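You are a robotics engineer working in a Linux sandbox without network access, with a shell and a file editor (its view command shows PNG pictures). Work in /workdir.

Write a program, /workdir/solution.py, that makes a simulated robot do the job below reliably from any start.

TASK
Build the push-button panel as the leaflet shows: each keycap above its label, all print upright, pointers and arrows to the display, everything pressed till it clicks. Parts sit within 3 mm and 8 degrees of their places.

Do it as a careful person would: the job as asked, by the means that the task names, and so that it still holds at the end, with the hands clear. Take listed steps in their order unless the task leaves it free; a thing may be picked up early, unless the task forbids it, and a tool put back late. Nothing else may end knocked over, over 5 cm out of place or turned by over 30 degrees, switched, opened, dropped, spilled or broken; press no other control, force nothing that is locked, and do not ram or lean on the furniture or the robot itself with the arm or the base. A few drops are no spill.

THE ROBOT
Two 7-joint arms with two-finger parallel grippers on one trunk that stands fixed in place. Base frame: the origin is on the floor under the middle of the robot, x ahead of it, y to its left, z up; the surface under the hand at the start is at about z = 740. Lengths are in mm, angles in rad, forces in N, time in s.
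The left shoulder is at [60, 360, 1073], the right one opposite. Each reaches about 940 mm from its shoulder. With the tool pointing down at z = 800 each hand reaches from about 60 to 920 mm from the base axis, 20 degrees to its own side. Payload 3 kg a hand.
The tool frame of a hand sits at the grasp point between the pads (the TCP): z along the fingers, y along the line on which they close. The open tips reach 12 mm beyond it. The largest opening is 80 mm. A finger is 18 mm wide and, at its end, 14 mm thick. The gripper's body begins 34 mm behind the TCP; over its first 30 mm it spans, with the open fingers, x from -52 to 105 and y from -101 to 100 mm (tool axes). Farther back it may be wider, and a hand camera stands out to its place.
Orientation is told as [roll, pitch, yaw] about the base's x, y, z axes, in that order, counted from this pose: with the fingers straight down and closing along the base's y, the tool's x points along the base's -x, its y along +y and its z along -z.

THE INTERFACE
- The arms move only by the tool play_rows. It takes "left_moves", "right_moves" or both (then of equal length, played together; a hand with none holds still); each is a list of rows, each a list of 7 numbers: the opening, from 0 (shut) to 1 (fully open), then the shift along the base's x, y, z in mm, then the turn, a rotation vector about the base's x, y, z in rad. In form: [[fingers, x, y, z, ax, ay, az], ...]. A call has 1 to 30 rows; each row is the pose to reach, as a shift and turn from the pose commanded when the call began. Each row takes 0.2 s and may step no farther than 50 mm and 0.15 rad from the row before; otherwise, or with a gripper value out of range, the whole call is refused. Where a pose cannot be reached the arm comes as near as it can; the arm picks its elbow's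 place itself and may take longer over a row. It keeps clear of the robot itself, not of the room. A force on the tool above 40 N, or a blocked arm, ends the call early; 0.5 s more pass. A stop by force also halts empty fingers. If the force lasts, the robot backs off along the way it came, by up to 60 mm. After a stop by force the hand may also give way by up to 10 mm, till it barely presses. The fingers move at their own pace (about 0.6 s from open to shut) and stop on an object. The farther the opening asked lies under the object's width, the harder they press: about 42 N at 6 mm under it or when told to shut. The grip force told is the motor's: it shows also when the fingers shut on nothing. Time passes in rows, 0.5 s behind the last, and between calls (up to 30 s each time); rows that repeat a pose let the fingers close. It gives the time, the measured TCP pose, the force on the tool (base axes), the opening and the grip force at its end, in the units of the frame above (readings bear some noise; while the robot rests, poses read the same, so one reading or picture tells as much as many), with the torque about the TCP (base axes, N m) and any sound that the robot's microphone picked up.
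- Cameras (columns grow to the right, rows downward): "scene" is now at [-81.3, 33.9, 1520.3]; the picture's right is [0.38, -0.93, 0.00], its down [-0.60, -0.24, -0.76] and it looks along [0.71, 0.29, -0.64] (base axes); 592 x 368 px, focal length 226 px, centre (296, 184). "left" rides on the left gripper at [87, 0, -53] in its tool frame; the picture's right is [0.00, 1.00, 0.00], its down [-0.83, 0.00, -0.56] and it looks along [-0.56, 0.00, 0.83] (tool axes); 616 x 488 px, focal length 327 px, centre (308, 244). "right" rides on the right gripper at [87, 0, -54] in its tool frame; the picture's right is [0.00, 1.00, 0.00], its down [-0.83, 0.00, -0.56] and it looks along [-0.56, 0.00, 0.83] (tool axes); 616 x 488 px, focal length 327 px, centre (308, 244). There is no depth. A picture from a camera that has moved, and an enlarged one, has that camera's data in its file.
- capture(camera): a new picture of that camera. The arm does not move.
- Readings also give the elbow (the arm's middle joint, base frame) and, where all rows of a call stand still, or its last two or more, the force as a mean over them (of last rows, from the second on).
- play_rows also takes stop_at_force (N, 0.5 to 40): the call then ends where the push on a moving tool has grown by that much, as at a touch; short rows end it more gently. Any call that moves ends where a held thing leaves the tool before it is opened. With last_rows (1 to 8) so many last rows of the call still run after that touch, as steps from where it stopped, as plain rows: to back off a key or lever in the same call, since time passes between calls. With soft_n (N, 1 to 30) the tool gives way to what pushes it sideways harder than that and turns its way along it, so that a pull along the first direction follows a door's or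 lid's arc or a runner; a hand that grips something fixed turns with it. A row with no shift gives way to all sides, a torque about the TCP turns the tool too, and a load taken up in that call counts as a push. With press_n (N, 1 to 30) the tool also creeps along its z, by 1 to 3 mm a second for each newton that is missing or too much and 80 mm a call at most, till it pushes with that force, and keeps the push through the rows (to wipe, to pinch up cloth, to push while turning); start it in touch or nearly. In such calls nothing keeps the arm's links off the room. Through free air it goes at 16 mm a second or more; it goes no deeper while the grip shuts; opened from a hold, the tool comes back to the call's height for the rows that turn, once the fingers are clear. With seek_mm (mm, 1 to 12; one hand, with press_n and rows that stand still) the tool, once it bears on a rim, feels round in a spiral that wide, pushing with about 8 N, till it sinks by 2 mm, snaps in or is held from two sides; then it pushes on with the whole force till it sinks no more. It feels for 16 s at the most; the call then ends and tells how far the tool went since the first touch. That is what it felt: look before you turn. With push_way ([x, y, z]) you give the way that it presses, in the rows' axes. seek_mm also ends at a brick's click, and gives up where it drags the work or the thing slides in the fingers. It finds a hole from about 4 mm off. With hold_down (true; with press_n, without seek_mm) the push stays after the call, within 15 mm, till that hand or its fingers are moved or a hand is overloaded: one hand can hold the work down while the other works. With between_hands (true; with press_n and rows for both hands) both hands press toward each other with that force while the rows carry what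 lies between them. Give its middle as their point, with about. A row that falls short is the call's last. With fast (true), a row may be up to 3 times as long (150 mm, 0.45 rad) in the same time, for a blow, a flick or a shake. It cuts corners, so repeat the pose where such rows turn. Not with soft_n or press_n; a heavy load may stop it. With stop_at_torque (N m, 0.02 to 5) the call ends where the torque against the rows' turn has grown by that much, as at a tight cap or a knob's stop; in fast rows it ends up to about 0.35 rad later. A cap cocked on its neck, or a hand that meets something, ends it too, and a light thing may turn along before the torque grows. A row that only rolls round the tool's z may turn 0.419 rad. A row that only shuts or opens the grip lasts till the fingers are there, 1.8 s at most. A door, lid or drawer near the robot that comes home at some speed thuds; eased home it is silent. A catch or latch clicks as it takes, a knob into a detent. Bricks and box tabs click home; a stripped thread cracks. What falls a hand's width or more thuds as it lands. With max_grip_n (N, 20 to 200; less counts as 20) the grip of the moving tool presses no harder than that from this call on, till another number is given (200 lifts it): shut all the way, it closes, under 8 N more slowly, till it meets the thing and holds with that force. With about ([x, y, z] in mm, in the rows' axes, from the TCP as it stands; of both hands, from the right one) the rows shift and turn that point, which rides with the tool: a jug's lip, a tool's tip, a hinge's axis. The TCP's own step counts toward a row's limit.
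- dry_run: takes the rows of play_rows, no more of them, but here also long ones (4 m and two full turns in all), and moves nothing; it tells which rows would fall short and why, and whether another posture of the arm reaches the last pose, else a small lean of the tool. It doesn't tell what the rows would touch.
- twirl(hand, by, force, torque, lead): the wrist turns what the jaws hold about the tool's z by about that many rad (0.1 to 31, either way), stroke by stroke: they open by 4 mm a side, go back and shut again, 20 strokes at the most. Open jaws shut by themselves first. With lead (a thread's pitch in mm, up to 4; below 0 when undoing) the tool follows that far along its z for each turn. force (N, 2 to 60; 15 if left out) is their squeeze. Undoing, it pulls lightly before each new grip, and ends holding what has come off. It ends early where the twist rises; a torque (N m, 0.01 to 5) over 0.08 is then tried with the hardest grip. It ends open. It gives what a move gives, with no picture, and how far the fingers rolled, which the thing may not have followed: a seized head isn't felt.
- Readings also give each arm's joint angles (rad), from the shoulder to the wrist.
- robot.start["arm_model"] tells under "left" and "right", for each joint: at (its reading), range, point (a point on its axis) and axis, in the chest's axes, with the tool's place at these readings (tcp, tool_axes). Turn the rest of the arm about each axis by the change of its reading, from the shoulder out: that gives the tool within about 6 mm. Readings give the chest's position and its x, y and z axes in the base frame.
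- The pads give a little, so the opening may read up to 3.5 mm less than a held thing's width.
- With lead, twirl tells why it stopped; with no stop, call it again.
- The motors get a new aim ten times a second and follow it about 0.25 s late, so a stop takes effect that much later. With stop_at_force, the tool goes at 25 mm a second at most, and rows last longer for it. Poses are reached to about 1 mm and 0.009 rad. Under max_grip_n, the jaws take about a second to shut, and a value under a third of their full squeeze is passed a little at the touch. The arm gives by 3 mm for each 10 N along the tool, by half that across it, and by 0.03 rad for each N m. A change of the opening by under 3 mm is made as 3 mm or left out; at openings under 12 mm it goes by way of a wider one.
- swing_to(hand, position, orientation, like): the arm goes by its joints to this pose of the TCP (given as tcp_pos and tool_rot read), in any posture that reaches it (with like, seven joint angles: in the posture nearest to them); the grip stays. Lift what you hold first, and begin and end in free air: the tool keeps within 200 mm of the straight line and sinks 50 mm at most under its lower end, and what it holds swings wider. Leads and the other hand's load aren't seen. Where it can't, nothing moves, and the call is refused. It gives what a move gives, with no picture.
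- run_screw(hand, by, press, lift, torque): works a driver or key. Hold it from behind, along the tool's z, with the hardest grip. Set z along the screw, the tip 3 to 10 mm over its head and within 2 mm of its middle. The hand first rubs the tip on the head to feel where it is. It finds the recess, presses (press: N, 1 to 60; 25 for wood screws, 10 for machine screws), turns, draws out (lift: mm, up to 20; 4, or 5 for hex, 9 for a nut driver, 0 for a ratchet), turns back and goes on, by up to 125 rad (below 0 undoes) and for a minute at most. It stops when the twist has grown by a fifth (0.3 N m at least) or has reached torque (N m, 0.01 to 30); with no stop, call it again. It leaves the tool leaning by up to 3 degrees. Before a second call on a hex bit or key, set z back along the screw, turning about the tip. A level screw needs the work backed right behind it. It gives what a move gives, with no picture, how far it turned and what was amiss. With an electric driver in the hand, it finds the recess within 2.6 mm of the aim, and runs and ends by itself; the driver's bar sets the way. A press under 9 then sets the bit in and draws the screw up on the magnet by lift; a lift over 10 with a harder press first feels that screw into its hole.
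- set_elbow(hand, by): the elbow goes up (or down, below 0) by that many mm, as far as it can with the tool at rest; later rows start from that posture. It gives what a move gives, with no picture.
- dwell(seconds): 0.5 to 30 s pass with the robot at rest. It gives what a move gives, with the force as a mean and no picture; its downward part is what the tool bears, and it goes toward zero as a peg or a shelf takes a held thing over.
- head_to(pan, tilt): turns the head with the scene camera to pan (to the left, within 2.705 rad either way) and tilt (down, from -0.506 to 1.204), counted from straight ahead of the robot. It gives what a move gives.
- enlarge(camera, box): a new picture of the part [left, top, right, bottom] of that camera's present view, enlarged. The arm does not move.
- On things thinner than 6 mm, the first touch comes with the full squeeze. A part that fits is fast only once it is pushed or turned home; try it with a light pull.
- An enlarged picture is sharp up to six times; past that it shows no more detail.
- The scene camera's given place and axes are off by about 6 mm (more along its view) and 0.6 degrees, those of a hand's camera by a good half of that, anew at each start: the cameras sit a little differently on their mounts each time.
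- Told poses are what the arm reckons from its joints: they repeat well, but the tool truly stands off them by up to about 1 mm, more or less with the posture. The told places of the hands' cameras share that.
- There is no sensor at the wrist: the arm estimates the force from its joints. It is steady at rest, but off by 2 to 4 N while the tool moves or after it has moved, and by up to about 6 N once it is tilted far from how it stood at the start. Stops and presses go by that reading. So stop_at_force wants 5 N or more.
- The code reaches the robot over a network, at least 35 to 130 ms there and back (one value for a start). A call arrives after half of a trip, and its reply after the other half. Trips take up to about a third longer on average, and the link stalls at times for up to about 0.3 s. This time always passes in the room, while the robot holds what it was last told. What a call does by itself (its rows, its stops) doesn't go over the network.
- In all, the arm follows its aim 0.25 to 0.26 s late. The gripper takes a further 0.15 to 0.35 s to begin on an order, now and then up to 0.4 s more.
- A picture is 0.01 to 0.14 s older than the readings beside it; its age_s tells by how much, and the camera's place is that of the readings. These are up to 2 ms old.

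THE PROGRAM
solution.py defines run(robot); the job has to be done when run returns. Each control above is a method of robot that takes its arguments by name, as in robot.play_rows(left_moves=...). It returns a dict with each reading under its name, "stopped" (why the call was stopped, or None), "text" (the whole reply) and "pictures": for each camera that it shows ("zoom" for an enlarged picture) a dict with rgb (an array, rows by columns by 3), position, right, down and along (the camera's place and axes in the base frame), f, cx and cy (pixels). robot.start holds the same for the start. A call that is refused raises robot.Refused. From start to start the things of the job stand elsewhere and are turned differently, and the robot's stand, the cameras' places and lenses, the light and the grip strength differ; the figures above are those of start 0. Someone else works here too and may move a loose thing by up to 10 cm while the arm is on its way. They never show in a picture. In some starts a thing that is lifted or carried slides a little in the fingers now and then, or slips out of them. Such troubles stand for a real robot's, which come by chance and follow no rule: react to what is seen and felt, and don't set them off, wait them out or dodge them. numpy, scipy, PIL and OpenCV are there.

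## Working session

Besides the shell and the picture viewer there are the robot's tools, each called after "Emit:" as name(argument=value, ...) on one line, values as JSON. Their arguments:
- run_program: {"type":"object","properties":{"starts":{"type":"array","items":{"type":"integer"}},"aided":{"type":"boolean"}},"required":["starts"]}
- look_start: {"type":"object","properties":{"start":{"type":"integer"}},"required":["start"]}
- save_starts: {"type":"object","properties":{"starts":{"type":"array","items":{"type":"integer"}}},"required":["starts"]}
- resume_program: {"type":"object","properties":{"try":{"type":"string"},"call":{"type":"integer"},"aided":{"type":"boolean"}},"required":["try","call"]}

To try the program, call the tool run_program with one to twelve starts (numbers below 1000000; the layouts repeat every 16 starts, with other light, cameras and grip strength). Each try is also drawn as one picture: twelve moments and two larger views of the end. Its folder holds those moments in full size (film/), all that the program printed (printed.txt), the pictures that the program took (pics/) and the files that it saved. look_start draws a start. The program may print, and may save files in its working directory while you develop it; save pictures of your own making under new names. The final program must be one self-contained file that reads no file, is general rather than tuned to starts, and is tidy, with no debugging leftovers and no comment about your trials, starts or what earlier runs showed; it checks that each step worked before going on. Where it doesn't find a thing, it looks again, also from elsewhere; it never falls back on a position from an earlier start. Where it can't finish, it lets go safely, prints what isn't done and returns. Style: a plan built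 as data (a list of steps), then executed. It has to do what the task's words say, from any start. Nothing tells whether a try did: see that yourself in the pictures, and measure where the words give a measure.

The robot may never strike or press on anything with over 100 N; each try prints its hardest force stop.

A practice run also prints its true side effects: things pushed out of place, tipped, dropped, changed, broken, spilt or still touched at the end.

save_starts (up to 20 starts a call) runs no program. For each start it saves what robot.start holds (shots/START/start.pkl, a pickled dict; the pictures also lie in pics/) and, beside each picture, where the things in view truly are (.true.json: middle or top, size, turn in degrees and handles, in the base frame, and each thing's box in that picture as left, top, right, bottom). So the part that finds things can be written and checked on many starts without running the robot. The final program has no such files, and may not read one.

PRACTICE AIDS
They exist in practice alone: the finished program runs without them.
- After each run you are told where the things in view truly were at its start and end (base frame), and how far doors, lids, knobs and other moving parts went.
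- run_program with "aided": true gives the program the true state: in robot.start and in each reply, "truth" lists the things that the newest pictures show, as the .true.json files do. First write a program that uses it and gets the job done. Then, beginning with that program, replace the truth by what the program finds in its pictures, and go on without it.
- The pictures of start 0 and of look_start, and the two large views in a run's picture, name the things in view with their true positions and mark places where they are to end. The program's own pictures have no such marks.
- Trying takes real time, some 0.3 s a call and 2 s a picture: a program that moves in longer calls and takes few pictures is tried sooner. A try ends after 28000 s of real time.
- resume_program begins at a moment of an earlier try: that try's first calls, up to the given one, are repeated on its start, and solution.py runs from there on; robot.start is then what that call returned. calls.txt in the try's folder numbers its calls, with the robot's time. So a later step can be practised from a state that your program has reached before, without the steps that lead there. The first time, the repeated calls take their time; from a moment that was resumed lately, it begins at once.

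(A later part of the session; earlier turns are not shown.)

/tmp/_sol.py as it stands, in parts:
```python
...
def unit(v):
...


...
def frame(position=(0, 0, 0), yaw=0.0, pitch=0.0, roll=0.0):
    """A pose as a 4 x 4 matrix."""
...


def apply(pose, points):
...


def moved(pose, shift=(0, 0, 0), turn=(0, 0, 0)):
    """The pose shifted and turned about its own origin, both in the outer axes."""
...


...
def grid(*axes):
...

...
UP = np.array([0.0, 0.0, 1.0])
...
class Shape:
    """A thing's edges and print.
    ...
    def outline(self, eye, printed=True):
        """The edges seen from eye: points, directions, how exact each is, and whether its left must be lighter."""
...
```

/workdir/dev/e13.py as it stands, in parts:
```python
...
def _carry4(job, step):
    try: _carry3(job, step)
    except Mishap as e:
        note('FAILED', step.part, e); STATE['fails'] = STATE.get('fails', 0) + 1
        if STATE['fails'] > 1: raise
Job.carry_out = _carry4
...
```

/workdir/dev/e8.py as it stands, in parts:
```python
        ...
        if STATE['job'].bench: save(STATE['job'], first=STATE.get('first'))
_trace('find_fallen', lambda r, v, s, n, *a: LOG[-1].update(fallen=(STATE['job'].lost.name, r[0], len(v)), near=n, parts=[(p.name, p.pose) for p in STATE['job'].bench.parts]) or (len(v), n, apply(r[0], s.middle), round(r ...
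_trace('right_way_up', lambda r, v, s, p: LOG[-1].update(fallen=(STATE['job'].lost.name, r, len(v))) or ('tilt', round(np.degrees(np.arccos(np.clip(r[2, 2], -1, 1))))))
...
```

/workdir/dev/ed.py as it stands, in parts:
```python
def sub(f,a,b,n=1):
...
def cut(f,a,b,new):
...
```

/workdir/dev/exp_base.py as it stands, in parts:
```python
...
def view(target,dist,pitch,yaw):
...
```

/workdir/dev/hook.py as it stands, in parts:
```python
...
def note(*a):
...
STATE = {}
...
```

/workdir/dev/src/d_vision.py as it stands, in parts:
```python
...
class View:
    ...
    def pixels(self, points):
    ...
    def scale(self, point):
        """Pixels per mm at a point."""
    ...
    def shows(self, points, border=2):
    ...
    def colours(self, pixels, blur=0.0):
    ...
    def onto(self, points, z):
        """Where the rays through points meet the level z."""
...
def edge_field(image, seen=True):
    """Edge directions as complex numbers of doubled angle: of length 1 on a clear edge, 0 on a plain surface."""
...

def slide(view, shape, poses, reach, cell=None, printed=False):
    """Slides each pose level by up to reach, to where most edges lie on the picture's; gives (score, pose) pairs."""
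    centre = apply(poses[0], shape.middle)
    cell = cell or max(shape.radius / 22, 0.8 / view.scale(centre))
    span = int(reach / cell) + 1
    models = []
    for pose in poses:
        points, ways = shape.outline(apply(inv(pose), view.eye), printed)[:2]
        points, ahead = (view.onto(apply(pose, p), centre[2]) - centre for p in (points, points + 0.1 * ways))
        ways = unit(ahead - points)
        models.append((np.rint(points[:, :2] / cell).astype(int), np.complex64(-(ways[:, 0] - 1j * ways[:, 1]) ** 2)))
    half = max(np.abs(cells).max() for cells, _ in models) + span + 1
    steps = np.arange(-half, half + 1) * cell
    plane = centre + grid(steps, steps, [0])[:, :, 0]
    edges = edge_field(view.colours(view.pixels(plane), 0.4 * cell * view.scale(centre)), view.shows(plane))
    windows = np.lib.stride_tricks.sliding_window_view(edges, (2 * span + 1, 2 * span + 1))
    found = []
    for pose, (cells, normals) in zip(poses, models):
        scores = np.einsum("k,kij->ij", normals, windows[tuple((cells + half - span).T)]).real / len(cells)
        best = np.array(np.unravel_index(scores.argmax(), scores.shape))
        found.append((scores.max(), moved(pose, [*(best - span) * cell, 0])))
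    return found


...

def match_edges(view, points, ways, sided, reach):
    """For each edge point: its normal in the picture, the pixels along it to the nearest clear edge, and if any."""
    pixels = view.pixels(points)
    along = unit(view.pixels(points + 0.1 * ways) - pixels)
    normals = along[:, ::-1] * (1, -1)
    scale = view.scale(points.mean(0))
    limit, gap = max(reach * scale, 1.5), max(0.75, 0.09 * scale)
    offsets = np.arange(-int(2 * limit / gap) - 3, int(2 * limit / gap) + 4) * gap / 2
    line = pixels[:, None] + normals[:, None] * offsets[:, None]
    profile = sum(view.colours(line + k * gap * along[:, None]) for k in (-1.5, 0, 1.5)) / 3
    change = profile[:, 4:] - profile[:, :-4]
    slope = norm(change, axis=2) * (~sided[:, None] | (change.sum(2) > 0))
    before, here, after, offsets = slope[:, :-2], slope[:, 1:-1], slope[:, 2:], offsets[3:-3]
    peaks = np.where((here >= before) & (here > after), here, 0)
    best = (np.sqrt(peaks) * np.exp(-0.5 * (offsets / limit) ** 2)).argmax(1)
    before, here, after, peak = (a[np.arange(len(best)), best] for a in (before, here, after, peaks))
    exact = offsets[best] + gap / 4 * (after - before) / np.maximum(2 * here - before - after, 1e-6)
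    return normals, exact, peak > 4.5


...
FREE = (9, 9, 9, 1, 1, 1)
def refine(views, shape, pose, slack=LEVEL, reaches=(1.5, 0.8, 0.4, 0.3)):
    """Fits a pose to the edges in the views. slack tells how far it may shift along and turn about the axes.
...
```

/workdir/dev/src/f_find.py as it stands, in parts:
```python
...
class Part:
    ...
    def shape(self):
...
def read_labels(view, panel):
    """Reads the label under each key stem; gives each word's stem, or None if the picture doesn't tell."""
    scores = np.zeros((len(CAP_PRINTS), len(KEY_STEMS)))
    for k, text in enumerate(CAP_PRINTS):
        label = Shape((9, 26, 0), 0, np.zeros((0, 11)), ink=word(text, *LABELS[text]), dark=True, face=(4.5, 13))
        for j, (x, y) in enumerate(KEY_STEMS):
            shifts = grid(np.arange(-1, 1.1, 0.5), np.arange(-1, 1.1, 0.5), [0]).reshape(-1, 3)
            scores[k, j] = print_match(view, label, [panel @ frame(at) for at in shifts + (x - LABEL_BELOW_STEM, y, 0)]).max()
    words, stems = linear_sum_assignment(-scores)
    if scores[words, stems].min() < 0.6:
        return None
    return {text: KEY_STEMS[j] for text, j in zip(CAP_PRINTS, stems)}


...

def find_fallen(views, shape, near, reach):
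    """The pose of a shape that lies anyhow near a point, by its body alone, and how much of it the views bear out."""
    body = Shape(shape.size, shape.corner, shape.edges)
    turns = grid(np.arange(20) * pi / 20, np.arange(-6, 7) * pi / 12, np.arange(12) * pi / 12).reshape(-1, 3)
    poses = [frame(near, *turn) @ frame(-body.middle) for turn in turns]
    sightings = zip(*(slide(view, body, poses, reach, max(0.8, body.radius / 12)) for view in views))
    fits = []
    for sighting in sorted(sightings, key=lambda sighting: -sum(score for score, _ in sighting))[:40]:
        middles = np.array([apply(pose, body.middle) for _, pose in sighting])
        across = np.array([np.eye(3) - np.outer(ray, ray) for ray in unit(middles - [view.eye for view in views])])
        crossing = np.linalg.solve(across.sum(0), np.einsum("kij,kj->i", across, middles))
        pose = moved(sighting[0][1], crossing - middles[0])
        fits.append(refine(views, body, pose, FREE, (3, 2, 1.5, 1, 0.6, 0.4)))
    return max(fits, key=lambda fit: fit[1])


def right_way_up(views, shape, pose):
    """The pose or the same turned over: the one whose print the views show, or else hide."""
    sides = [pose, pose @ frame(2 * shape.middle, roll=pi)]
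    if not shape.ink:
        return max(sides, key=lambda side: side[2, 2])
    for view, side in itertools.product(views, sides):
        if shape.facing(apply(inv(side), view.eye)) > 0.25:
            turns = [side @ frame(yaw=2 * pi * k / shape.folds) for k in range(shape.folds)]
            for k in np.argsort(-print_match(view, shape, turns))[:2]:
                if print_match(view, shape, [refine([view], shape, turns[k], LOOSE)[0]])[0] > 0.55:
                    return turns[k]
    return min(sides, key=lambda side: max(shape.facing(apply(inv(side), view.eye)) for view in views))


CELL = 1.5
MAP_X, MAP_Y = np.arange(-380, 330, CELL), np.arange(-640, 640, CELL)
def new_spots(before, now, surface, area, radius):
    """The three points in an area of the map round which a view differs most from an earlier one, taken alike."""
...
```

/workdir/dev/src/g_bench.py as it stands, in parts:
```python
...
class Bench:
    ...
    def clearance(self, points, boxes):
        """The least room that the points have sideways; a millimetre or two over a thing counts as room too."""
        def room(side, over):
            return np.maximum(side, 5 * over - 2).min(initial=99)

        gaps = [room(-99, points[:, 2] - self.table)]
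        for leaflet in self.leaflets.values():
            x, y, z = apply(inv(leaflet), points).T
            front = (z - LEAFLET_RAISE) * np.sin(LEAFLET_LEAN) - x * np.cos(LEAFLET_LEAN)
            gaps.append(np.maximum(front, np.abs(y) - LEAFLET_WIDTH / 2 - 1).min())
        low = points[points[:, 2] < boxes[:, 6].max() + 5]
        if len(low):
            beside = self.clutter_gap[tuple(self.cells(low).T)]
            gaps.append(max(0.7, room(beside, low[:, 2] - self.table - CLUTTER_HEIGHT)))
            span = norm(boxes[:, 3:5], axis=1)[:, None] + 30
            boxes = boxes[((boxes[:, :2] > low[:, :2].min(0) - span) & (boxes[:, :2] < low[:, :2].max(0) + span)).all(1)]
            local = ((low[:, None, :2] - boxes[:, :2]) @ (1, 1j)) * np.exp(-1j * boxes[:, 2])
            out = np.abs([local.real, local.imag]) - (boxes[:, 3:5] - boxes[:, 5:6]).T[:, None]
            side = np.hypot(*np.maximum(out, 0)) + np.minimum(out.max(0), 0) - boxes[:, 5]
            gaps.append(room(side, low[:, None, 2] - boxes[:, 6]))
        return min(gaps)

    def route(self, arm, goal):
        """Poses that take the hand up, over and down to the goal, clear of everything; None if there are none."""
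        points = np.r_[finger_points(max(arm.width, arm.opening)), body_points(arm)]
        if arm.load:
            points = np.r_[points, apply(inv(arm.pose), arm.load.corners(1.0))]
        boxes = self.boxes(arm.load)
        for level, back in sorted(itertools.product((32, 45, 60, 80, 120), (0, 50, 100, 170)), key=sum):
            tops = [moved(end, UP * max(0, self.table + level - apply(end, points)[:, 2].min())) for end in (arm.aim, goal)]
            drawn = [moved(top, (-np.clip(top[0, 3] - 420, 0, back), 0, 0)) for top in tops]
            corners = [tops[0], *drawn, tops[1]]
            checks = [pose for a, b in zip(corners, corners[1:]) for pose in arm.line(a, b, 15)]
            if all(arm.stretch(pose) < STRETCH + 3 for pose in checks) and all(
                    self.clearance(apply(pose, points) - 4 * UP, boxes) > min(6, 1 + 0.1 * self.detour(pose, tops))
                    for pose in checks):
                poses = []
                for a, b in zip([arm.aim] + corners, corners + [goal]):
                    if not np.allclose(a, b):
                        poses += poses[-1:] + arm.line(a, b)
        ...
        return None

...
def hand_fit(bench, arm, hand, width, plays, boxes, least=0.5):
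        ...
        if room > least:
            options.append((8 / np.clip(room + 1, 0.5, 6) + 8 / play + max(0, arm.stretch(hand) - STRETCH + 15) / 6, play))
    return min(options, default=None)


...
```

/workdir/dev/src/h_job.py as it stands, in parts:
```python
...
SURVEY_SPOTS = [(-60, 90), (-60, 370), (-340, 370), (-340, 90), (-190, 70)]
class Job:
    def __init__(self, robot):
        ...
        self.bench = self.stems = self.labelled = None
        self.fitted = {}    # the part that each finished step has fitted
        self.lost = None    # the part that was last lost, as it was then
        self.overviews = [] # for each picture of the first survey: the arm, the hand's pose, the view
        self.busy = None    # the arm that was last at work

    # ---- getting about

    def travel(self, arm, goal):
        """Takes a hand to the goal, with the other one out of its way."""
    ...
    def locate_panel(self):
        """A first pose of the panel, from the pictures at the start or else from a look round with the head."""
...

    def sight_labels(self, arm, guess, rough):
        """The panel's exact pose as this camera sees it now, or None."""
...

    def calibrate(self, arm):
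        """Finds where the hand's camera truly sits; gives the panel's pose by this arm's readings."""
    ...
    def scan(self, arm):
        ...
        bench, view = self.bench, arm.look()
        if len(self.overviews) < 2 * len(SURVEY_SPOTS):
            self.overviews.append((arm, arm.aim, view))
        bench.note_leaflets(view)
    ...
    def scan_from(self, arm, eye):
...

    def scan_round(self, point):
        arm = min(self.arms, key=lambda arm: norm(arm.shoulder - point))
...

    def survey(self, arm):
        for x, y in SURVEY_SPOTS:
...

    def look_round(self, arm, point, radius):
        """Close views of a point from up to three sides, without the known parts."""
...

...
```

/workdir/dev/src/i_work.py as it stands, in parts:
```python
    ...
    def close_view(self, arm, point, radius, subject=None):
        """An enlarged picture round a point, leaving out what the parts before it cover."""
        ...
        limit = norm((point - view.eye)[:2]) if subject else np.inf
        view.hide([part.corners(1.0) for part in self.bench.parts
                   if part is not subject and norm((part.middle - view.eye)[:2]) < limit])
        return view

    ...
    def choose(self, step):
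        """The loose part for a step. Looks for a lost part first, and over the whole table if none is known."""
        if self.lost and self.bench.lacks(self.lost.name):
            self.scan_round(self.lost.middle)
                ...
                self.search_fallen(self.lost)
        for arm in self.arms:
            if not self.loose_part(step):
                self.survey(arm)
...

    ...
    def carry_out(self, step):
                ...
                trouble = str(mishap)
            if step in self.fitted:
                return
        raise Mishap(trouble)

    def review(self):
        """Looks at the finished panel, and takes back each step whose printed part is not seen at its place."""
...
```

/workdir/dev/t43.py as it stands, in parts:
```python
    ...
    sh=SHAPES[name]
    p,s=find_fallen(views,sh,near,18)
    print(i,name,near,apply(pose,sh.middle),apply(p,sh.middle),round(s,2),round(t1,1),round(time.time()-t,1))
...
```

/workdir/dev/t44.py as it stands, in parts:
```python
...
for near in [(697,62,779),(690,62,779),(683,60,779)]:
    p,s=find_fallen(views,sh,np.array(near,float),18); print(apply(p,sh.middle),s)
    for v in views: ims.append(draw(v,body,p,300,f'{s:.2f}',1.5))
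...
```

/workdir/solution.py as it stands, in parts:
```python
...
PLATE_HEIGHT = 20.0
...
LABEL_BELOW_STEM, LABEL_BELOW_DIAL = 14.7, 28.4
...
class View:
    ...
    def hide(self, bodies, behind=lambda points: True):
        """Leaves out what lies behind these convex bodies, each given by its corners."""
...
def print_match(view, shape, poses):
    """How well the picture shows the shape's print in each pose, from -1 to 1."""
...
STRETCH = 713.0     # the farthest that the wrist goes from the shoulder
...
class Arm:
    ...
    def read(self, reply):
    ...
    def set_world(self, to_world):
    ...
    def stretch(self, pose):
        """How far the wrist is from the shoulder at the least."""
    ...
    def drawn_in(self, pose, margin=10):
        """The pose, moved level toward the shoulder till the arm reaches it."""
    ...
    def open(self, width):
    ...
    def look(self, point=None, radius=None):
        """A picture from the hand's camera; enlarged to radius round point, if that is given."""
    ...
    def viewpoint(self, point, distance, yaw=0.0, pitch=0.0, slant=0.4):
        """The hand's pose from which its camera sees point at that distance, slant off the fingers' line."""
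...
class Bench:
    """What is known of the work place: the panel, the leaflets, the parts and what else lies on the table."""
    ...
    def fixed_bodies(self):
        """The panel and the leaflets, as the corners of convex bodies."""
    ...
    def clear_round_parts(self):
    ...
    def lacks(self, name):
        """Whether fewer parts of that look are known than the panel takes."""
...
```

View /workdir/pics/a.png

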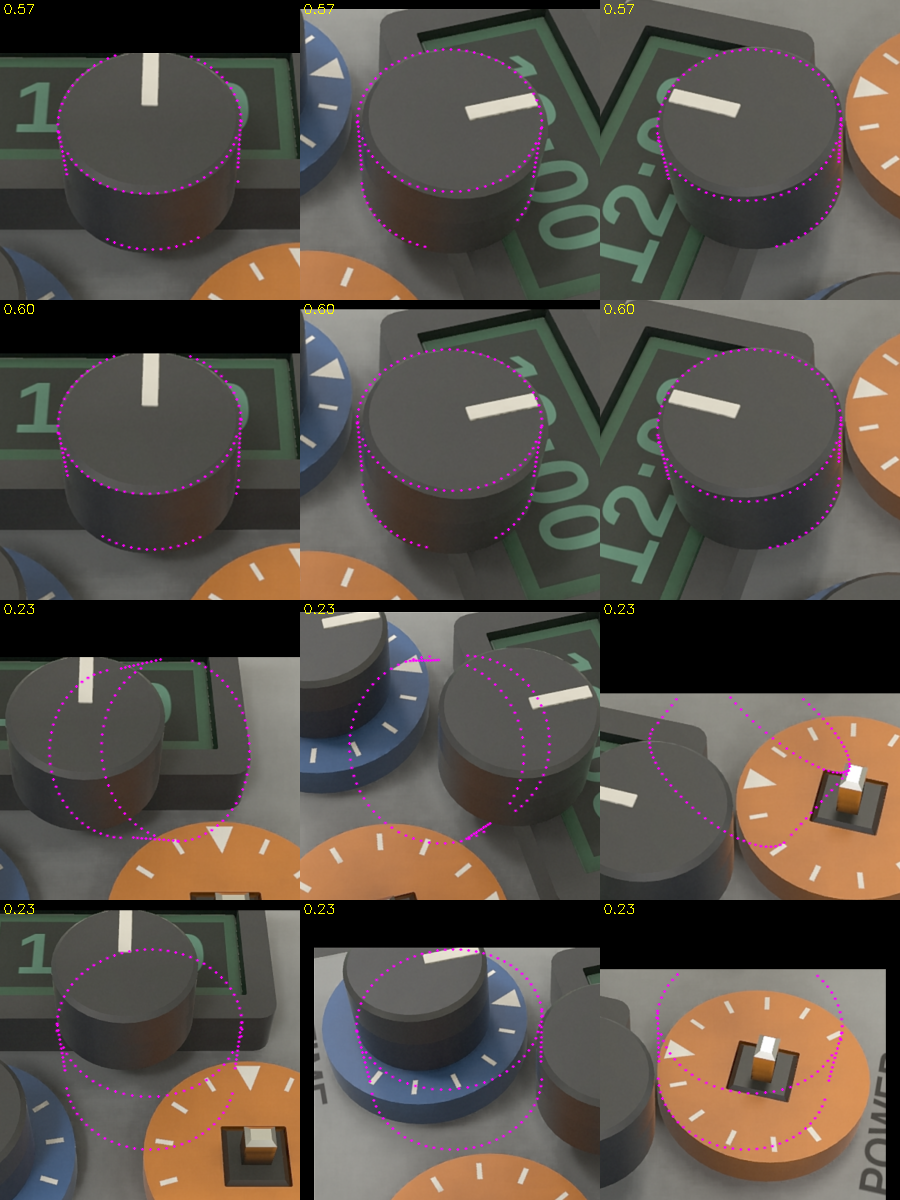

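```bash
cd /workdir/dev; cp -r src src_before_vote; python - <<'E'
from ed import *
cut('d_vision.py','def slide(view','def match_edges','''def edge_scores(view, shape, poses, reach, cell, printed=False):
    """How well the edges lie on the picture's: a square of level shifts, a cell apart, for each of the poses."""
    centre, span = apply(poses[0], shape.middle), int(reach / cell) + 1
    models = []
    for pose in poses:
        points, ways = shape.outline(apply(inv(pose), view.eye), printed)[:2]
        points, ahead = (view.onto(apply(pose, p), centre[2]) - centre for p in (points, points + 0.1 * ways))
        ways = unit(ahead - points)
        models.append((np.rint(points[:, :2] / cell).astype(int), np.complex64(-(ways[:, 0] - 1j * ways[:, 1]) ** 2)))
    half = max(np.abs(cells).max() for cells, _ in models) + span + 1
    steps = np.arange(-half, half + 1) * cell
    plane = centre + grid(steps, steps, [0])[:, :, 0]
    edges = edge_field(view.colours(view.pixels(plane), 0.4 * cell * view.scale(centre)), view.shows(plane))
    windows = np.lib.stride_tricks.sliding_window_view(edges, (2 * span + 1, 2 * span + 1))
    return np.array([np.einsum("k,kij->ij", normals, windows[tuple((cells + half - span).T)]).real / len(cells)
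                     for cells, normals in models])


def best_shifts(scores, poses, cell, count):
    """The poses with the highest scores, each at its best shift, as (score, pose) pairs."""
    found = []
    for k in np.argsort(-scores.max((1, 2)))[:count]:
        shift = np.array(np.unravel_index(scores[k].argmax(), scores[k].shape)) - len(scores[k]) // 2
        found.append((scores[k].max(), moved(poses[k], [*shift * cell, 0])))
    return found


def search(view, shape, poses, reach, cell=None, printed=False, count=1):
    """Slides each pose level by up to reach, to where most edges lie on the picture's; gives the best few."""
    cell = cell or max(shape.radius / 22, 0.8 / view.scale(poses[0][:3, 3]))
    return best_shifts(edge_scores(view, shape, poses, reach, cell, printed), poses, cell, count)


''')
cut('f_find.py','def find_fallen','def right_way_up','''def find_fallen(views, shape, near, reach):
    """The pose of a shape that lies anyhow near a point, by its body alone, and how much of it the views bear out."""
    body, cell = Shape(shape.size, shape.corner, shape.edges), max(0.8, shape.radius / 12)
    turns = grid(np.arange(20) * pi / 20, np.arange(-6, 7) * pi / 12, np.arange(12) * pi / 12).reshape(-1, 3)
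    poses = [frame(near, *turn) @ frame(-body.middle) for turn in turns]
    scores, guesses = [edge_scores(view, body, poses, reach, cell) for view in views], []
    for rise in np.arange(-18, 18, cell)[:, None] * UP:
        shifts = [np.rint((near - view.onto(near + rise, near[2]))[:2] / cell).astype(int) for view in views]
        together = sum(np.roll(score, shift, (1, 2)) for score, shift in zip(scores, shifts))
        guesses += [(score, moved(pose, rise)) for score, pose in best_shifts(together, poses, cell, 10)]
    fits = [refine(views, body, pose, FREE, (3, 2, 1.5, 1, 0.6, 0.4))
            for _, pose in sorted(guesses, key=lambda guess: -guess[0])[:40]]
    return max(fits, key=lambda fit: fit[1])


''')
E
cat ed.py; sed -i 's/find_fallen(views,sh,near,18)/find_fallen(views,sh,near,24)/' t43.py; python t43.py 028_start4; cat t41.py
```

```text
def sub(f,a,b,n=1):
    f=f if '/' in f or f.startswith(('hook','lib','t','e8')) else '/workdir/dev/src/'+f
    s=open(f).read(); assert a in s,(f,a[:80]); open(f,'w').write(s.replace(a,b) if n==0 else s.replace(a,b,n))
def cut(f,a,b,new):
    f=f if '/' in f or f.startswith(('hook','lib','t','e8')) else '/workdir/dev/src/'+f
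    s=open(f).read(); i=s.index(a); j=s.index(b,i) if b else len(s); open(f,'w').write(s[:i]+new+s[j:])
162 display [687.95  71.02 779.  ] [689.25  71.42 765.1 ] [689.25  71.42 765.1 ] 0.89 0.0 3.7
176 bezel [722.33 123.6  779.  ] [721.48 110.15 772.81] [721.44 110.   773.04] 0.75 0.0 4.6
197 blue ring [705.76 156.56 748.85] [705.66 157.73 751.3 ] [705.65 157.73 751.31] 0.72 0.0 5.3
211 orange ring [615.91  88.86 779.  ] [619.9   88.34 769.54] [619.9   88.34 769.54] 0.9 0.0 5.3
1219 knob [678.96  63.5  779.  ] [657.74  70.27 790.15] [665.09  88.75 763.49] 0.6 0.0 6.8
1222 knob [745.12  -8.35 779.  ] [739.99   0.58 789.77] [747.86 -34.61 794.26] 0.31 0.0 6.8
1225 knob [647.46  66.43 779.  ] [633.99  74.63 770.66] [660.41  40.05 757.53] 0.35 0.0 6.7
1238 spring [678.96  63.5  779.  ] [688.8   61.35 767.46] [663.5   51.38 789.44] 0.25 0.0 24.2
1241 spring [677.31 131.   779.  ] [677.58 127.16 765.68] [677.61 127.23 765.55] 0.83 0.0 23.9
1283 OPEN [567.73 166.75 748.85] [568.93 170.79 751.1 ] [568.93 170.79 751.1 ] 0.74 0.0 4.5
1304 1 [ 643.37 -119.58  779.  ] [ 643.62 -118.27  765.96] [ 643.63 -118.27  765.95] 0.97 0.1 8.7
1329 3 [ 678.07 -206.5   748.85] [ 678.55 -208.11  749.6 ] [ 678.55 -208.11  749.6 ] 0.8 0.1 8.9
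1348 4 [677.78 -79.   779.  ] [677.85 -80.19 770.11] [677.85 -80.19 770.11] 0.88 0.1 8.6
1380 knob [683.47  60.51 779.  ] [693.96  60.16 780.26] [667.88  42.34 760.37] 0.36 0.0 6.9
1380 6 [683.47  60.51 779.  ] [690.97  59.93 780.15] [669.31  45.32 763.74] 0.47 0.1 8.3
1383 6 [692.57  14.03 779.  ] [682.88  15.55 779.4 ] [711.72  32.89 766.96] 0.45 0.1 8.4
1386 6 [701.77 -74.45 779.  ] [685.84 -86.47 757.9 ] [686.17 -84.57 759.64] 0.41 0.1 8.5
233 knob [677.46  65.   779.  ] [657.85  74.35 788.03] [662.95  88.56 760.95] 0.33 0.0 6.7
239 knob [650.46  64.94 779.  ] [650.28  66.18 774.53] [665.21  41.91 758.64] 0.32 0.0 6.7
from lib import *
END=pickle.load(open('/tmp/end.pkl','rb')); rng=np.random.default_rng(0); ims=[]
r=sys.argv[1]; D=load(r)
for i,d in enumerate(D['drops']):
    if d['name'] not in END[r] or len(sys.argv)>3 and d['name'] not in sys.argv[3:]: continue
    views=[lview(D['log'][n]) for n in d['looks']]; sh=SHAPES[d['name']]; t=np.array(END[r][d['name']])
    for v in views: v.hide([Part(n,p).corners(1.0) for n,p,_ in d['parts']])
    t0=time.time(); pose,share=find_fallen(views,sh,t+rng.uniform(-6,6,3),16); pose=right_way_up(views,sh,pose)
    txt='%s %.2f t%.0f'%(d['name'],share,np.degrees(np.arccos(pose[2,2]))); print(txt,len(views),(apply(pose,sh.middle)-t).round(),round(time.time()-t0),flush=True)
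    ims+=[draw(v,sh,pose,170,txt,1.5) for v in (views+views)[:3]]
sheet(ims,sys.argv[2],n=9)
```

```bash
cd /workdir/dev; grep -n "^def \|^class " src/d_vision.py src/f_find.py; grep -n "slide(" src/*.py; diff -rq src src_before_vote; tail -3 /workdir/solution.py
```

```text
src/d_vision.py:3:class View:
src/d_vision.py:48:def edge_field(image, seen=True):
src/d_vision.py:59:def edge_scores(view, shape, poses, reach, cell, printed=False):
src/d_vision.py:77:def best_shifts(scores, poses, cell, count):
src/d_vision.py:86:def search(view, shape, poses, reach, cell=None, printed=False, count=1):
src/d_vision.py:92:def match_edges(view, points, ways, sided, reach):
src/d_vision.py:118:def refine(views, shape, pose, slack=LEVEL, reaches=(1.5, 0.8, 0.4, 0.3)):
src/d_vision.py:154:def print_match(view, shape, poses):
src/d_vision.py:160:def print_misfit(view, shape, pose):
src/f_find.py:9:class Part:
src/f_find.py:40:def find_panel(view, near, reach, turn, rise):
src/f_find.py:50:def read_labels(view, panel):
src/f_find.py:64:def fit_camera(sightings, panel):
src/f_find.py:85:def find_leaflet(view, near):
src/f_find.py:93:def sureness(view, shape, pose, share):
src/f_find.py:100:def locate(view, shape, guess, others):
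src/f_find.py:110:def identify(view, near, reach, families=FAMILIES):
src/f_find.py:141:def find_fallen(views, shape, near, reach):
src/f_find.py:156:def right_way_up(views, shape, pose):
src/f_find.py:174:def new_spots(before, now, surface, area, radius):
src/f_find.py:189:def rough_patches(view, plane):
Files src/d_vision.py and src_before_vote/d_vision.py differ
Files src/f_find.py and src_before_vote/f_find.py differ
        if STATE['fails'] > 1: raise
Job.carry_out = _carry4
DROP = 1.0
```

```bash
cd /workdir/dev; python - <<'E'
from ed import *
cut('f_find.py','''    fits = [refine(views, body, pose, FREE, (3, 2, 1.5, 1, 0.6, 0.4))''','def right_way_up','''    fits = []
    for _, pose in sorted(guesses, key=lambda guess: -guess[0])[:40]:
        pose, share = refine(views, body, pose, FREE, (3, 2, 1.5, 1, 0.6, 0.4))
        in_view = np.mean([view.shows(apply(pose, body.edges[:, :3])) for view in views])
        fits.append((pose, share * min(1, in_view / 0.7)))
    return max(fits, key=lambda fit: fit[1])


''')
E
python t43.py 028_start4; sed -i 's/np.array(near,float),18)/np.array(near,float),24)/; /slide(v,body/d' t44.py; python t44.py
```

```text
162 display [687.95  71.02 779.  ] [689.25  71.42 765.1 ] [689.25  71.42 765.1 ] 0.89 0.0 3.9
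176 bezel [722.33 123.6  779.  ] [721.48 110.15 772.81] [721.44 110.   773.04] 0.75 0.0 4.8
197 blue ring [705.76 156.56 748.85] [705.66 157.73 751.3 ] [705.65 157.73 751.31] 0.72 0.0 5.6
211 orange ring [615.91  88.86 779.  ] [619.9   88.34 769.54] [619.9   88.34 769.54] 0.9 0.0 5.6
1219 knob [678.96  63.5  779.  ] [657.74  70.27 790.15] [656.45  42.21 776.78] 0.24 0.0 6.9
1222 knob [745.12  -8.35 779.  ] [739.99   0.58 789.77] [747.86 -34.61 794.26] 0.31 0.0 6.9
1225 knob [647.46  66.43 779.  ] [633.99  74.63 770.66] [657.11  41.43 764.93] 0.12 0.0 6.8
1238 spring [678.96  63.5  779.  ] [688.8   61.35 767.46] [663.5   51.38 789.44] 0.25 0.0 22.8
1241 spring [677.31 131.   779.  ] [677.58 127.16 765.68] [677.61 127.23 765.55] 0.83 0.0 23.3
1283 OPEN [567.73 166.75 748.85] [568.93 170.79 751.1 ] [568.93 170.79 751.1 ] 0.74 0.0 4.6
1304 1 [ 643.37 -119.58  779.  ] [ 643.62 -118.27  765.96] [ 643.63 -118.27  765.95] 0.97 0.1 8.8
1329 3 [ 678.07 -206.5   748.85] [ 678.55 -208.11  749.6 ] [ 678.55 -208.11  749.6 ] 0.8 0.1 8.9
1348 4 [677.78 -79.   779.  ] [677.85 -80.19 770.11] [677.85 -80.19 770.11] 0.88 0.1 8.9
1380 knob [683.47  60.51 779.  ] [693.96  60.16 780.26] [657.77  43.08 775.49] 0.23 0.0 6.9
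1380 6 [683.47  60.51 779.  ] [690.97  59.93 780.15] [666.08  44.7  775.36] 0.32 0.1 8.7
1383 6 [692.57  14.03 779.  ] [682.88  15.55 779.4 ] [669.05  33.86 779.34] 0.3 0.1 8.7
1386 6 [701.77 -74.45 779.  ] [685.84 -86.47 757.9 ] [686.17 -84.57 759.64] 0.41 0.1 8.8
233 knob [677.46  65.   779.  ] [657.85  74.35 788.03] [656.24  42.42 777.81] 0.25 0.0 6.9
239 knob [650.46  64.94 779.  ] [650.28  66.18 774.53] [655.73  42.21 778.47] 0.21 0.0 6.8
[699.21  61.87 772.22] 0.5730792316926772
[698.83  62.14 781.34] 0.6097887533472182
[698.86  62.06 781.43] 0.59651197162282
[657.72  43.   775.53] 0.24900662251655634
```

```bash
cd /workdir/dev; python - <<'E'
from ed import *
cut('f_find.py','def new_spots','def rough_patches','''def new_spots(before, now, surface, area, radius):
    """The three points of an area where a view differs most from an earlier one, as (difference, point) pairs."""
    old, new = (np.log(view.colours(view.pixels(surface)) + 20) for view in (before, now))
    new -= np.median((new - old)[now.shows(surface)], axis=0)
    near = np.ones((3, 3))
    change = np.maximum(new - cv2.dilate(old, near), cv2.erode(old, near) - new).max(2).clip(0, 0.4)
    contrast = cv2.morphologyEx(new, cv2.MORPH_GRADIENT, np.ones((5, 5))).max(2)
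    weight = cv2.GaussianBlur(np.minimum(change, contrast) * area, (0, 0), 0.7 * radius / CELL)
    for _ in range(3):
        row, column = np.unravel_index(weight.argmax(), weight.shape)
        if weight[row, column] > 0:
            yield weight[row, column], surface[row, column]
        cv2.circle(weight, (int(column), int(row)), int(1.5 * radius / CELL), 0, -1)


''')
cut('h_job.py','''        self.fitted = {} ''','''    # ---- getting about''','''        self.fitted = {}        # the part that each finished step has fitted
        self.losses = []        # the parts that were lost sight of, as they were then
        self.table_views = []   # for each picture of the first survey: the arm, the hand's pose, the view
        self.panel_view = None  # the same for the panel as it was before the present step
        self.busy = None        # the arm that was last at work

''')
sub('h_job.py','''        if len(self.overviews) < 2 * len(SURVEY_SPOTS):
            self.overviews.append((arm, arm.aim, view))''','''        if self.panel_view is None:
            self.table_views.append((arm, arm.aim, view))''')
cut('h_job.py','''    def scan_round''','''    def survey''','''    def nearest_arm(self, point):
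        return min(self.arms, key=lambda arm: norm(arm.shoulder - point))

    def scan_round(self, point):
        self.scan_from(self.nearest_arm(point), np.array([max(point[0] - 140, 280), point[1], self.bench.table + 260]))

''')
cut('h_job.py','''    def look_round''',None,'''    def note_panel(self):
        """Takes the picture against which a part that falls on the panel will show."""
        arm = self.busy
        arm.opening = 80.0
        self.travel(arm, arm.drawn_in(arm.viewpoint(self.bench.panel[:3, 3], 260, slant=0.5)))
        self.panel_view = arm, arm.aim, arm.look()

    def prepare(self):
        self.bench = Bench(self.locate_panel())
        left, right = self.arms
        self.bench = Bench(self.calibrate(left))
        self.survey(left)
        right.set_world(self.bench.panel @ inv(self.calibrate(right)))
        self.survey(right)
        self.note_panel()

    # ---- finding a lost part

    def lose(self, part):
        """Forgets where a part is; it will be looked for round its last place."""
        self.bench.parts.remove(part)
        self.losses.append(part)

    def changes(self, lost):
        """Points round a lost part's last place at which the panel or the table has changed, the clearest first."""
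        bench, spots = self.bench, []
        over_panel = (np.abs(grid(MAP_X, MAP_Y)) < (92, 145)).all(2)
        surface = bench.plane + (4 + (PLATE_HEIGHT + 10) * over_panel[..., None]) * UP
        around = norm(surface - lost.middle, axis=2) < 160
        nearest = sorted(self.table_views, key=lambda item: norm(item[2].eye + (130, 0, 0) - lost.middle))[:3]
        for (arm, hand, before), area in zip([self.panel_view, *nearest], [over_panel] + 3 * [~over_panel]):
            with suppress(Mishap):
                arm.opening = 80.0
                self.travel(arm, hand)
                now = arm.look()
                if area is not over_panel:
                    now.hide([part.corners(1.5) for part in bench.parts] + bench.fixed_bodies())
                spots += new_spots(before, now, surface, area & around & now.shows(surface), lost.shape.radius)
        return [spot for _, spot in sorted(spots, key=lambda item: -item[0])]

    def look_round(self, point, shape):
        """Close views of a point from up to three sides, without the edges of the known parts of that shape."""
        arm, views = self.nearest_arm(point), []
        alike = [part for part in self.bench.parts if part.shape.edges is shape.edges]
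        speck = grid(*3 * [(-1, 1)]).reshape(-1, 3)
        for yaw in (0, 1.3, -1.3, 2.5, -2.5):
            with suppress(Mishap):
                self.travel(arm, arm.drawn_in(arm.viewpoint(point, 180, -arm.hand * yaw, 0, 0.55)))
                view = self.close_view(arm, point, shape.radius + 26)
                view.hide([edge + speck for part in alike
                           for edge in apply(part.pose, shape.outline(apply(inv(part.pose), view.eye), False)[0])])
                views.append(view)
            if len(views) == 3:
                break
        return views

    def find_again(self, lost):
        """Looks for a lost part: as one that stands on the table, unless that has misled here, then lying anyhow."""
        bench, shape = self.bench, lost.shape
        if sum(norm(other.middle - lost.middle) < 10 for other in self.losses) != 2:
            self.scan_round(lost.middle)
        for spot in self.changes(lost) if bench.lacks(lost.name) else ():
            views = self.look_round(spot, shape)
            pose, share = find_fallen(views, shape, spot, 24) if len(views) > 1 else (None, 0)
            if share > 0.52:
                bench.parts.append(Part(lost.name, right_way_up(views, shape, pose)))
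                bench.clear_round_parts()
                return

''')
cut('i_work.py','''        view.hide([part.corners(1.0) for part in self.bench.parts
''','''    def sight''','''        for part in self.bench.parts:
            if part is not subject and norm((part.middle - view.eye)[:2]) < limit:
                corners = part.corners(1.0)
                view.hide([corners], lambda points, top=corners[:, 2].max(): points[..., 2] < top)
        return view

''')
cut('i_work.py','''        if self.lost and''','''        for arm in self.arms:
            if not self.loose''','''        if self.losses and self.bench.lacks(self.losses[-1].name):
            self.find_again(self.losses[-1])
''')
sub('i_work.py','''            if step in self.fitted:
                return
        raise''','''            if step in self.fitted:
                with suppress(Mishap):
                    self.note_panel()
                return
        raise''')
sub('hook.py',"",'') 
s=open('e8.py').read()
E
sed -i "s/STATE\['job'\].lost.name/STATE['job'].losses[-1].name/g" e13.py hook.py e8.py; grep -n "\.lost\b\|overviews\|search_fallen" src/*.py hook.py e8.py e13.py t38.py; python build.py hook.py e8.py e13.py && python -c "
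exec(open('/workdir/solution.py').read())"; awk 'length>120{print FILENAME": "FNR}' src/*.py
```

```text
src/f_find.py: 57
src/g_bench.py: 116
src/g_bench.py: 130
src/g_bench.py: 209
```

```bash
cd /workdir/dev; python - <<'E'
from ed import *
cut('h_job.py','''    def find_again''',None,'''    def found_at(self, lost, point):
        """Whether the lost part is seen near a point, lying anyhow; it is then noted."""
        views = self.look_round(point, lost.shape)
        pose, share = find_fallen(views, lost.shape, point, 24) if len(views) > 1 else (None, 0)
        if share > 0.52:
            self.bench.parts.append(Part(lost.name, right_way_up(views, lost.shape, pose)))
            self.bench.clear_round_parts()
        return share > 0.52

    def find_again(self, lost):
        """Looks for a lost part; right at its last place first, if it has been lost there before."""
        lost_twice = sum(norm(other.middle - lost.middle) < 10 for other in self.losses) > 1
        if lost_twice and self.found_at(lost, lost.middle):
            return
        self.scan_round(lost.middle)
        for spot in self.changes(lost) if self.bench.lacks(lost.name) else ():
            if self.found_at(lost, spot):
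                return

''')
sub('f_find.py','''            scores[k, j] = print_match(view, label, [panel @ frame(at) for at in shifts + (x - LABEL_BELOW_STEM, y, 0)]).max()''','''            poses = [panel @ frame(at) for at in shifts + (x - LABEL_BELOW_STEM, y, 0)]
            scores[k, j] = print_match(view, label, poses).max()''')
sub('g_bench.py','''            boxes = boxes[((boxes[:, :2] > low[:, :2].min(0) - span) & (boxes[:, :2] < low[:, :2].max(0) + span)).all(1)]''','''            near = (boxes[:, :2] > low[:, :2].min(0) - span) & (boxes[:, :2] < low[:, :2].max(0) + span)
            boxes = boxes[near.all(1)]''')
sub('g_bench.py','''            tops = [moved(end, UP * max(0, self.table + level - apply(end, points)[:, 2].min())) for end in (arm.aim, goal)]''','''            tops = [moved(end, UP * max(0, self.table + level - apply(end, points)[:, 2].min()))
                    for end in (arm.aim, goal)]''')
sub('g_bench.py','''            options.append((8 / np.clip(room + 1, 0.5, 6) + 8 / play + max(0, arm.stretch(hand) - STRETCH + 15) / 6, play))''','''            strain = max(0, arm.stretch(hand) - STRETCH + 15) / 6
            options.append((8 / np.clip(room + 1, 0.5, 6) + 8 / play + strain, play))''')
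s=open('e13.py').read()
s=s.replace("    except Mishap as e:\n        note('FAILED', step.part, e); STATE['fails'] = STATE.get('fails', 0) + 1\n        if STATE['fails'] > 1: raise","    except Mishap as e:\n        note('FAILED', step.part, e); raise")
s+='''
_choose = Job.choose
def _choose2(job, step):
    if STATE.get('nf', 0) > 1: STATE['nf'] = 0; raise job.robot.Refused('test ends')
    try: return _choose(job, step)
    except Mishap as e:
        if 'not found' in str(e): STATE['nf'] = STATE.get('nf', 0) + 1
        raise
Job.choose = _choose2
'''
open('e13.py','w').write(s)
E
python build.py hook.py e8.py e13.py && python -c "
exec(open('/workdir/solution.py').read())"; awk 'length>120{print FILENAME": "FNR}' src/*.py; sed -n '/def find_again/,$p' src/h_job.py; head -5 src/i_work.py
```

```text
    def find_again(self, lost):
        """Looks for a lost part; right at its last place first, if it has been lost there before."""
        lost_twice = sum(norm(other.middle - lost.middle) < 10 for other in self.losses) > 1
        if lost_twice and self.found_at(lost, lost.middle):
            return
        self.scan_round(lost.middle)
        for spot in self.changes(lost) if self.bench.lacks(lost.name) else ():
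            if self.found_at(lost, spot):
                return

    # ---- looking closely

    def close_view(self, arm, point, radius, subject=None):
        """An enlarged picture round a point, leaving out what the parts before it cover."""
        view = arm.look(point, radius)
```

Emit:
run_program(starts=[4])

```text
start 4: the program ran to its end; ended at 2534 s after 1568 calls; force stops 1, the hardest at 40 N; side effects: none; picture: runs/029_start4/film.png
truly, at the start (base frame, mm): time dial ring middle [880.0, 339.0, 744.0], turned -156.0 degrees; power dial ring middle [519.0, 192.0, 744.0], turned -66.0 degrees; button spring middle [753.0, 185.0, 746.0], turned 35.0 degrees; seven keycap middle [554.0, -275.0, 746.0], turned 33.0 degrees; start keycap middle [440.0, 29.0, 746.0], turned 78.0 degrees; two keycap middle [649.0, -385.0, 746.0], turned -148.0 degrees; four keycap middle [705.0, -221.0, 746.0], turned -115.0 degrees; nine keycap middle [392.0, -345.0, 746.0], turned -78.0 degrees; zero keycap middle [873.0, -272.0, 746.0], turned 52.0 degrees; stop keycap middle [502.0, -1.0, 746.0], turned 44.0 degrees; one keycap middle [597.0, -176.0, 746.0], turned 175.0 degrees; six keycap middle [779.0, -192.0, 746.0], turned -67.0 degrees; three keycap middle [750.0, -288.0, 746.0], turned -13.0 degrees; eight keycap middle [639.0, -257.0, 746.0], turned -120.0 degrees; five keycap middle [588.0, -322.0, 746.0], turned 89.0 degrees; pointer knob middle [783.0, -20.0, 749.0], turned -75.0 degrees
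truly, at the end (base frame, mm): time dial ring middle [667.0, 95.0, 764.0], turned -90.0 degrees; power dial ring middle [667.0, 36.0, 764.0], turned -90.0 degrees; seven keycap middle [651.0, -20.0, 769.0], turned -90.0 degrees; two keycap middle [721.0, -56.0, 769.0], turned -90.0 degrees; four keycap middle [686.0, -20.0, 769.0], turned -90.0 degrees; nine keycap middle [651.0, -92.0, 769.0], turned -90.0 degrees; zero keycap middle [616.0, -56.0, 769.0], turned -90.0 degrees; stop keycap middle [616.0, -20.0, 769.0], turned -90.0 degrees; one keycap middle [721.0, -20.0, 769.0], turned -90.0 degrees; six keycap middle [686.0, -92.0, 769.0], turned -90.0 degrees; three keycap middle [721.0, -92.0, 769.0], turned -91.0 degrees; eight keycap middle [651.0, -56.0, 769.0], turned -90.0 degrees; five keycap middle [686.0, -56.0, 769.0], turned -90.0 degrees; pointer knob middle [666.0, 36.0, 778.0], turned -90.0 degrees; pointer knob middle [666.0, 96.0, 778.0], turned -90.0 degrees; clock display middle [717.0, 66.0, 766.0], turned -90.0 degrees
The panel is built.
```

```bash
cd /workdir/dev; ./drops.sh 029_start4 400; grep -n "stopped\|over 40\|exceed" /workdir/runs/029_start4/notes.txt | head; cat /workdir/runs/029_start4/printed.txt; cat odd.sh
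```

```text
display: pick DROP[47.62.] f0.63/t7 R>7 pick pick [0.5-0.2]
bezel: pick DROP[54.77.] f0.6/t16 R>8 pick pick [0.30.4]CLICK
blue: pick DROP[33.127.] pick pick [0.5-0.5]
orange: pick DROP[-28.62.] f0.75/t11 R>11 pick f0.84/t0 pick [0.3-0.1]
knob: pick DROP[4.88.] f0.72/t1 pick [0.60.2]CLICK
knob: R>1 pick pick DROP[-29.10.] f0.81/t7 R>7 pick f0.65/t1 pick [1.10.7]CLICK
spring: pick !(stopped in row 20 (left hand): the force on the tool passed its limit at 40 N (the readings are from after the stop); the commanded pose is now the measured one) pick [0.41.]
OPEN: pick DROP[-71.116.] f0.75/t179 R>104 pick f0.8/t180 R>102 pick f0.97/t90 R>13 pick f0.94/t1 pick [0.20.]
1: pick DROP[-37.-141.] pick pick [0.40.7]CLICK
2: pick DROP[55.-68.] f0.73/t91 R>15 pick f0.94/t0 pick [0.61.1]CLICK
3: !(the fingers did not get round the 3) pick DROP[57.-105.] !(the fingers did not get round the 3) !(the fingers did not get round the 3) f0.96/t0 pick pick [1.0.8]CLICK
4: pick DROP[30.-121.] f0.95/t90 R>13 pick f0.79/t1 pick [0.80.5]CLICK
5: pick DROP[10.-90.] f0.91/t3 R>3 pick pick [0.30.3]CLICK
6: pick pick DROP[-34.-90.] f0.82/t8 R>8 pick f0.95/t2 pick [0.30.3]CLICK
7: pick DROP[-56.-137.] pick [0.60.5]CLICK
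8: pick DROP[-18.-124.] f0.4 f0.81/t90 R>13 pick f0.89/t1 pick [0.30.3]CLICK
9: pick DROP[-63.-145.] pick [0.40.4]CLICK
STOP: replan pick DROP[-61.-23.] f0.93/t90 R>30 pick pick [0.4-0.3]
0: pick pick DROP[-52.-58.] f0.84/t0 R>0 pick pick [0.30.4]CLICK
START: pick DROP[-54.-93.] f0.99/t180 R>103 pick f0.91/t90 R>30 pick f0.95/t1 pick [0.7-0.6]

125:    359.5 l move<lower         [716.37  64.85 775.  ] err [ 0.62 -0.36  2.61] [ 1. -1. -4.] F [ 0.  -0.2  0.2] w 39.1   stopped in row 8 (left hand): changed by as much as was asked; the c
292:    626.5 l move<lower         [665.33  95.27 789.93] err [-0.04 -0.51  7.9 ] [2. 0. 0.] F [-0.3  0.6  0.4] w 29.2   stopped in row 5 (left hand): changed by as much as was asked; the c
293:    629.2 l feel_in<g          [664.73  95.87 783.33] err [-0.47  0.67 -6.97] [ 0. -5.  3.] F [ 0.5 -0.2  1.1] w 29.2  the left tool went since the first touch: [-0.7, 0.5, -6.4] stopped in row 2 (left hand): it sank and bears again, or is held from two sides; the comm
377:    792.8 l move<lower         [666.09  35.16 790.85] err [ 0.06 -0.92  9.79] [ 7. -4. -4.] F [-0.5  1.1 -0.3] w 29.2   stopped in row 4 (left hand): changed by as much as was asked; the c
378:    795.2 l feel_in<g          [666.39  35.16 784.15] err [ 0.19 -0.64 -6.75] [-9.  3.  1.] F [-1.6  1.2  1. ] w 29.2  the left tool went since the first touch: [0.1, 0.4, -6.6] stopped in row 2 (left hand): it sank and bears again, or is held from two sides; the comm
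397:    819.1 l follow<g           [794.79 165.69 824.91] err [ 0.42 -0.89 22.13] [ 2. -2.  5.] F [ 0.2  0.2 -0.8] w 12.0 [ 0.2  1.   0.1  1.2 -0.1  1.  -1.4]  stopped in row 20 (left hand): passed its limit at 40 N (the reading
398:  ! follow Mishap('stopped in row 20 (left hand): the force on the tool passed its limit at 40 N (the readings are from after the stop); the commanded pose is now the measured one')
399:  ! attempt Mishap('stopped in row 20 (left hand): the force on the tool passed its limit at 40 N (the readings are from after the stop); the commanded pose is now the measured one')
402:    826.2 l move<lower         [515.39 -70.03 753.56] err [0.78 0.53 2.52] [-0.  2. -2.] F [0.  0.5 2.1] w 12.0   stopped in row 11 (left hand): changed by as much as was asked; the 
564:    1176.5 l move<lower         [515.19 -70.47 753.75] err [ 0.25 -0.32  2.36] [4. 2. 2.] F [0.1 1.7 1.6] w 28.6   stopped in row 11 (left hand): changed by as much as was asked; the 
The panel is built.
#!/bin/bash
# anomalies of runs
for r in "$@"; do for d in /workdir/runs/${r}*; do echo "## $(basename $d) $(cat $d/printed.txt | head -3 | cut -c1-200)"
awk '/^== /{n=$2} /^  ! (pick|attempt|insert|free_hands)/&&last==$0{next}
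/^  ! |LOST|^press|^unwind|pick False|None$|silent/{ if ($0~/silent/ && (n~/blue|orange|spring/)) next; m=$0; sub(/^  ! [a-z_]* /,"! ",m); if (m!=prev) print n": "m; prev=m; next} !/^    /{prev=""}
/^plan_transfer.*False\)/{print n": relay"} /^feel_in/{f++} END{print "feel_in",f}' $d/notes.txt | sed 's/np.float64//; s/  */ /g; s/Mishap//' | cut -c1-200 | tr '\n' ';'; echo; done; done
```

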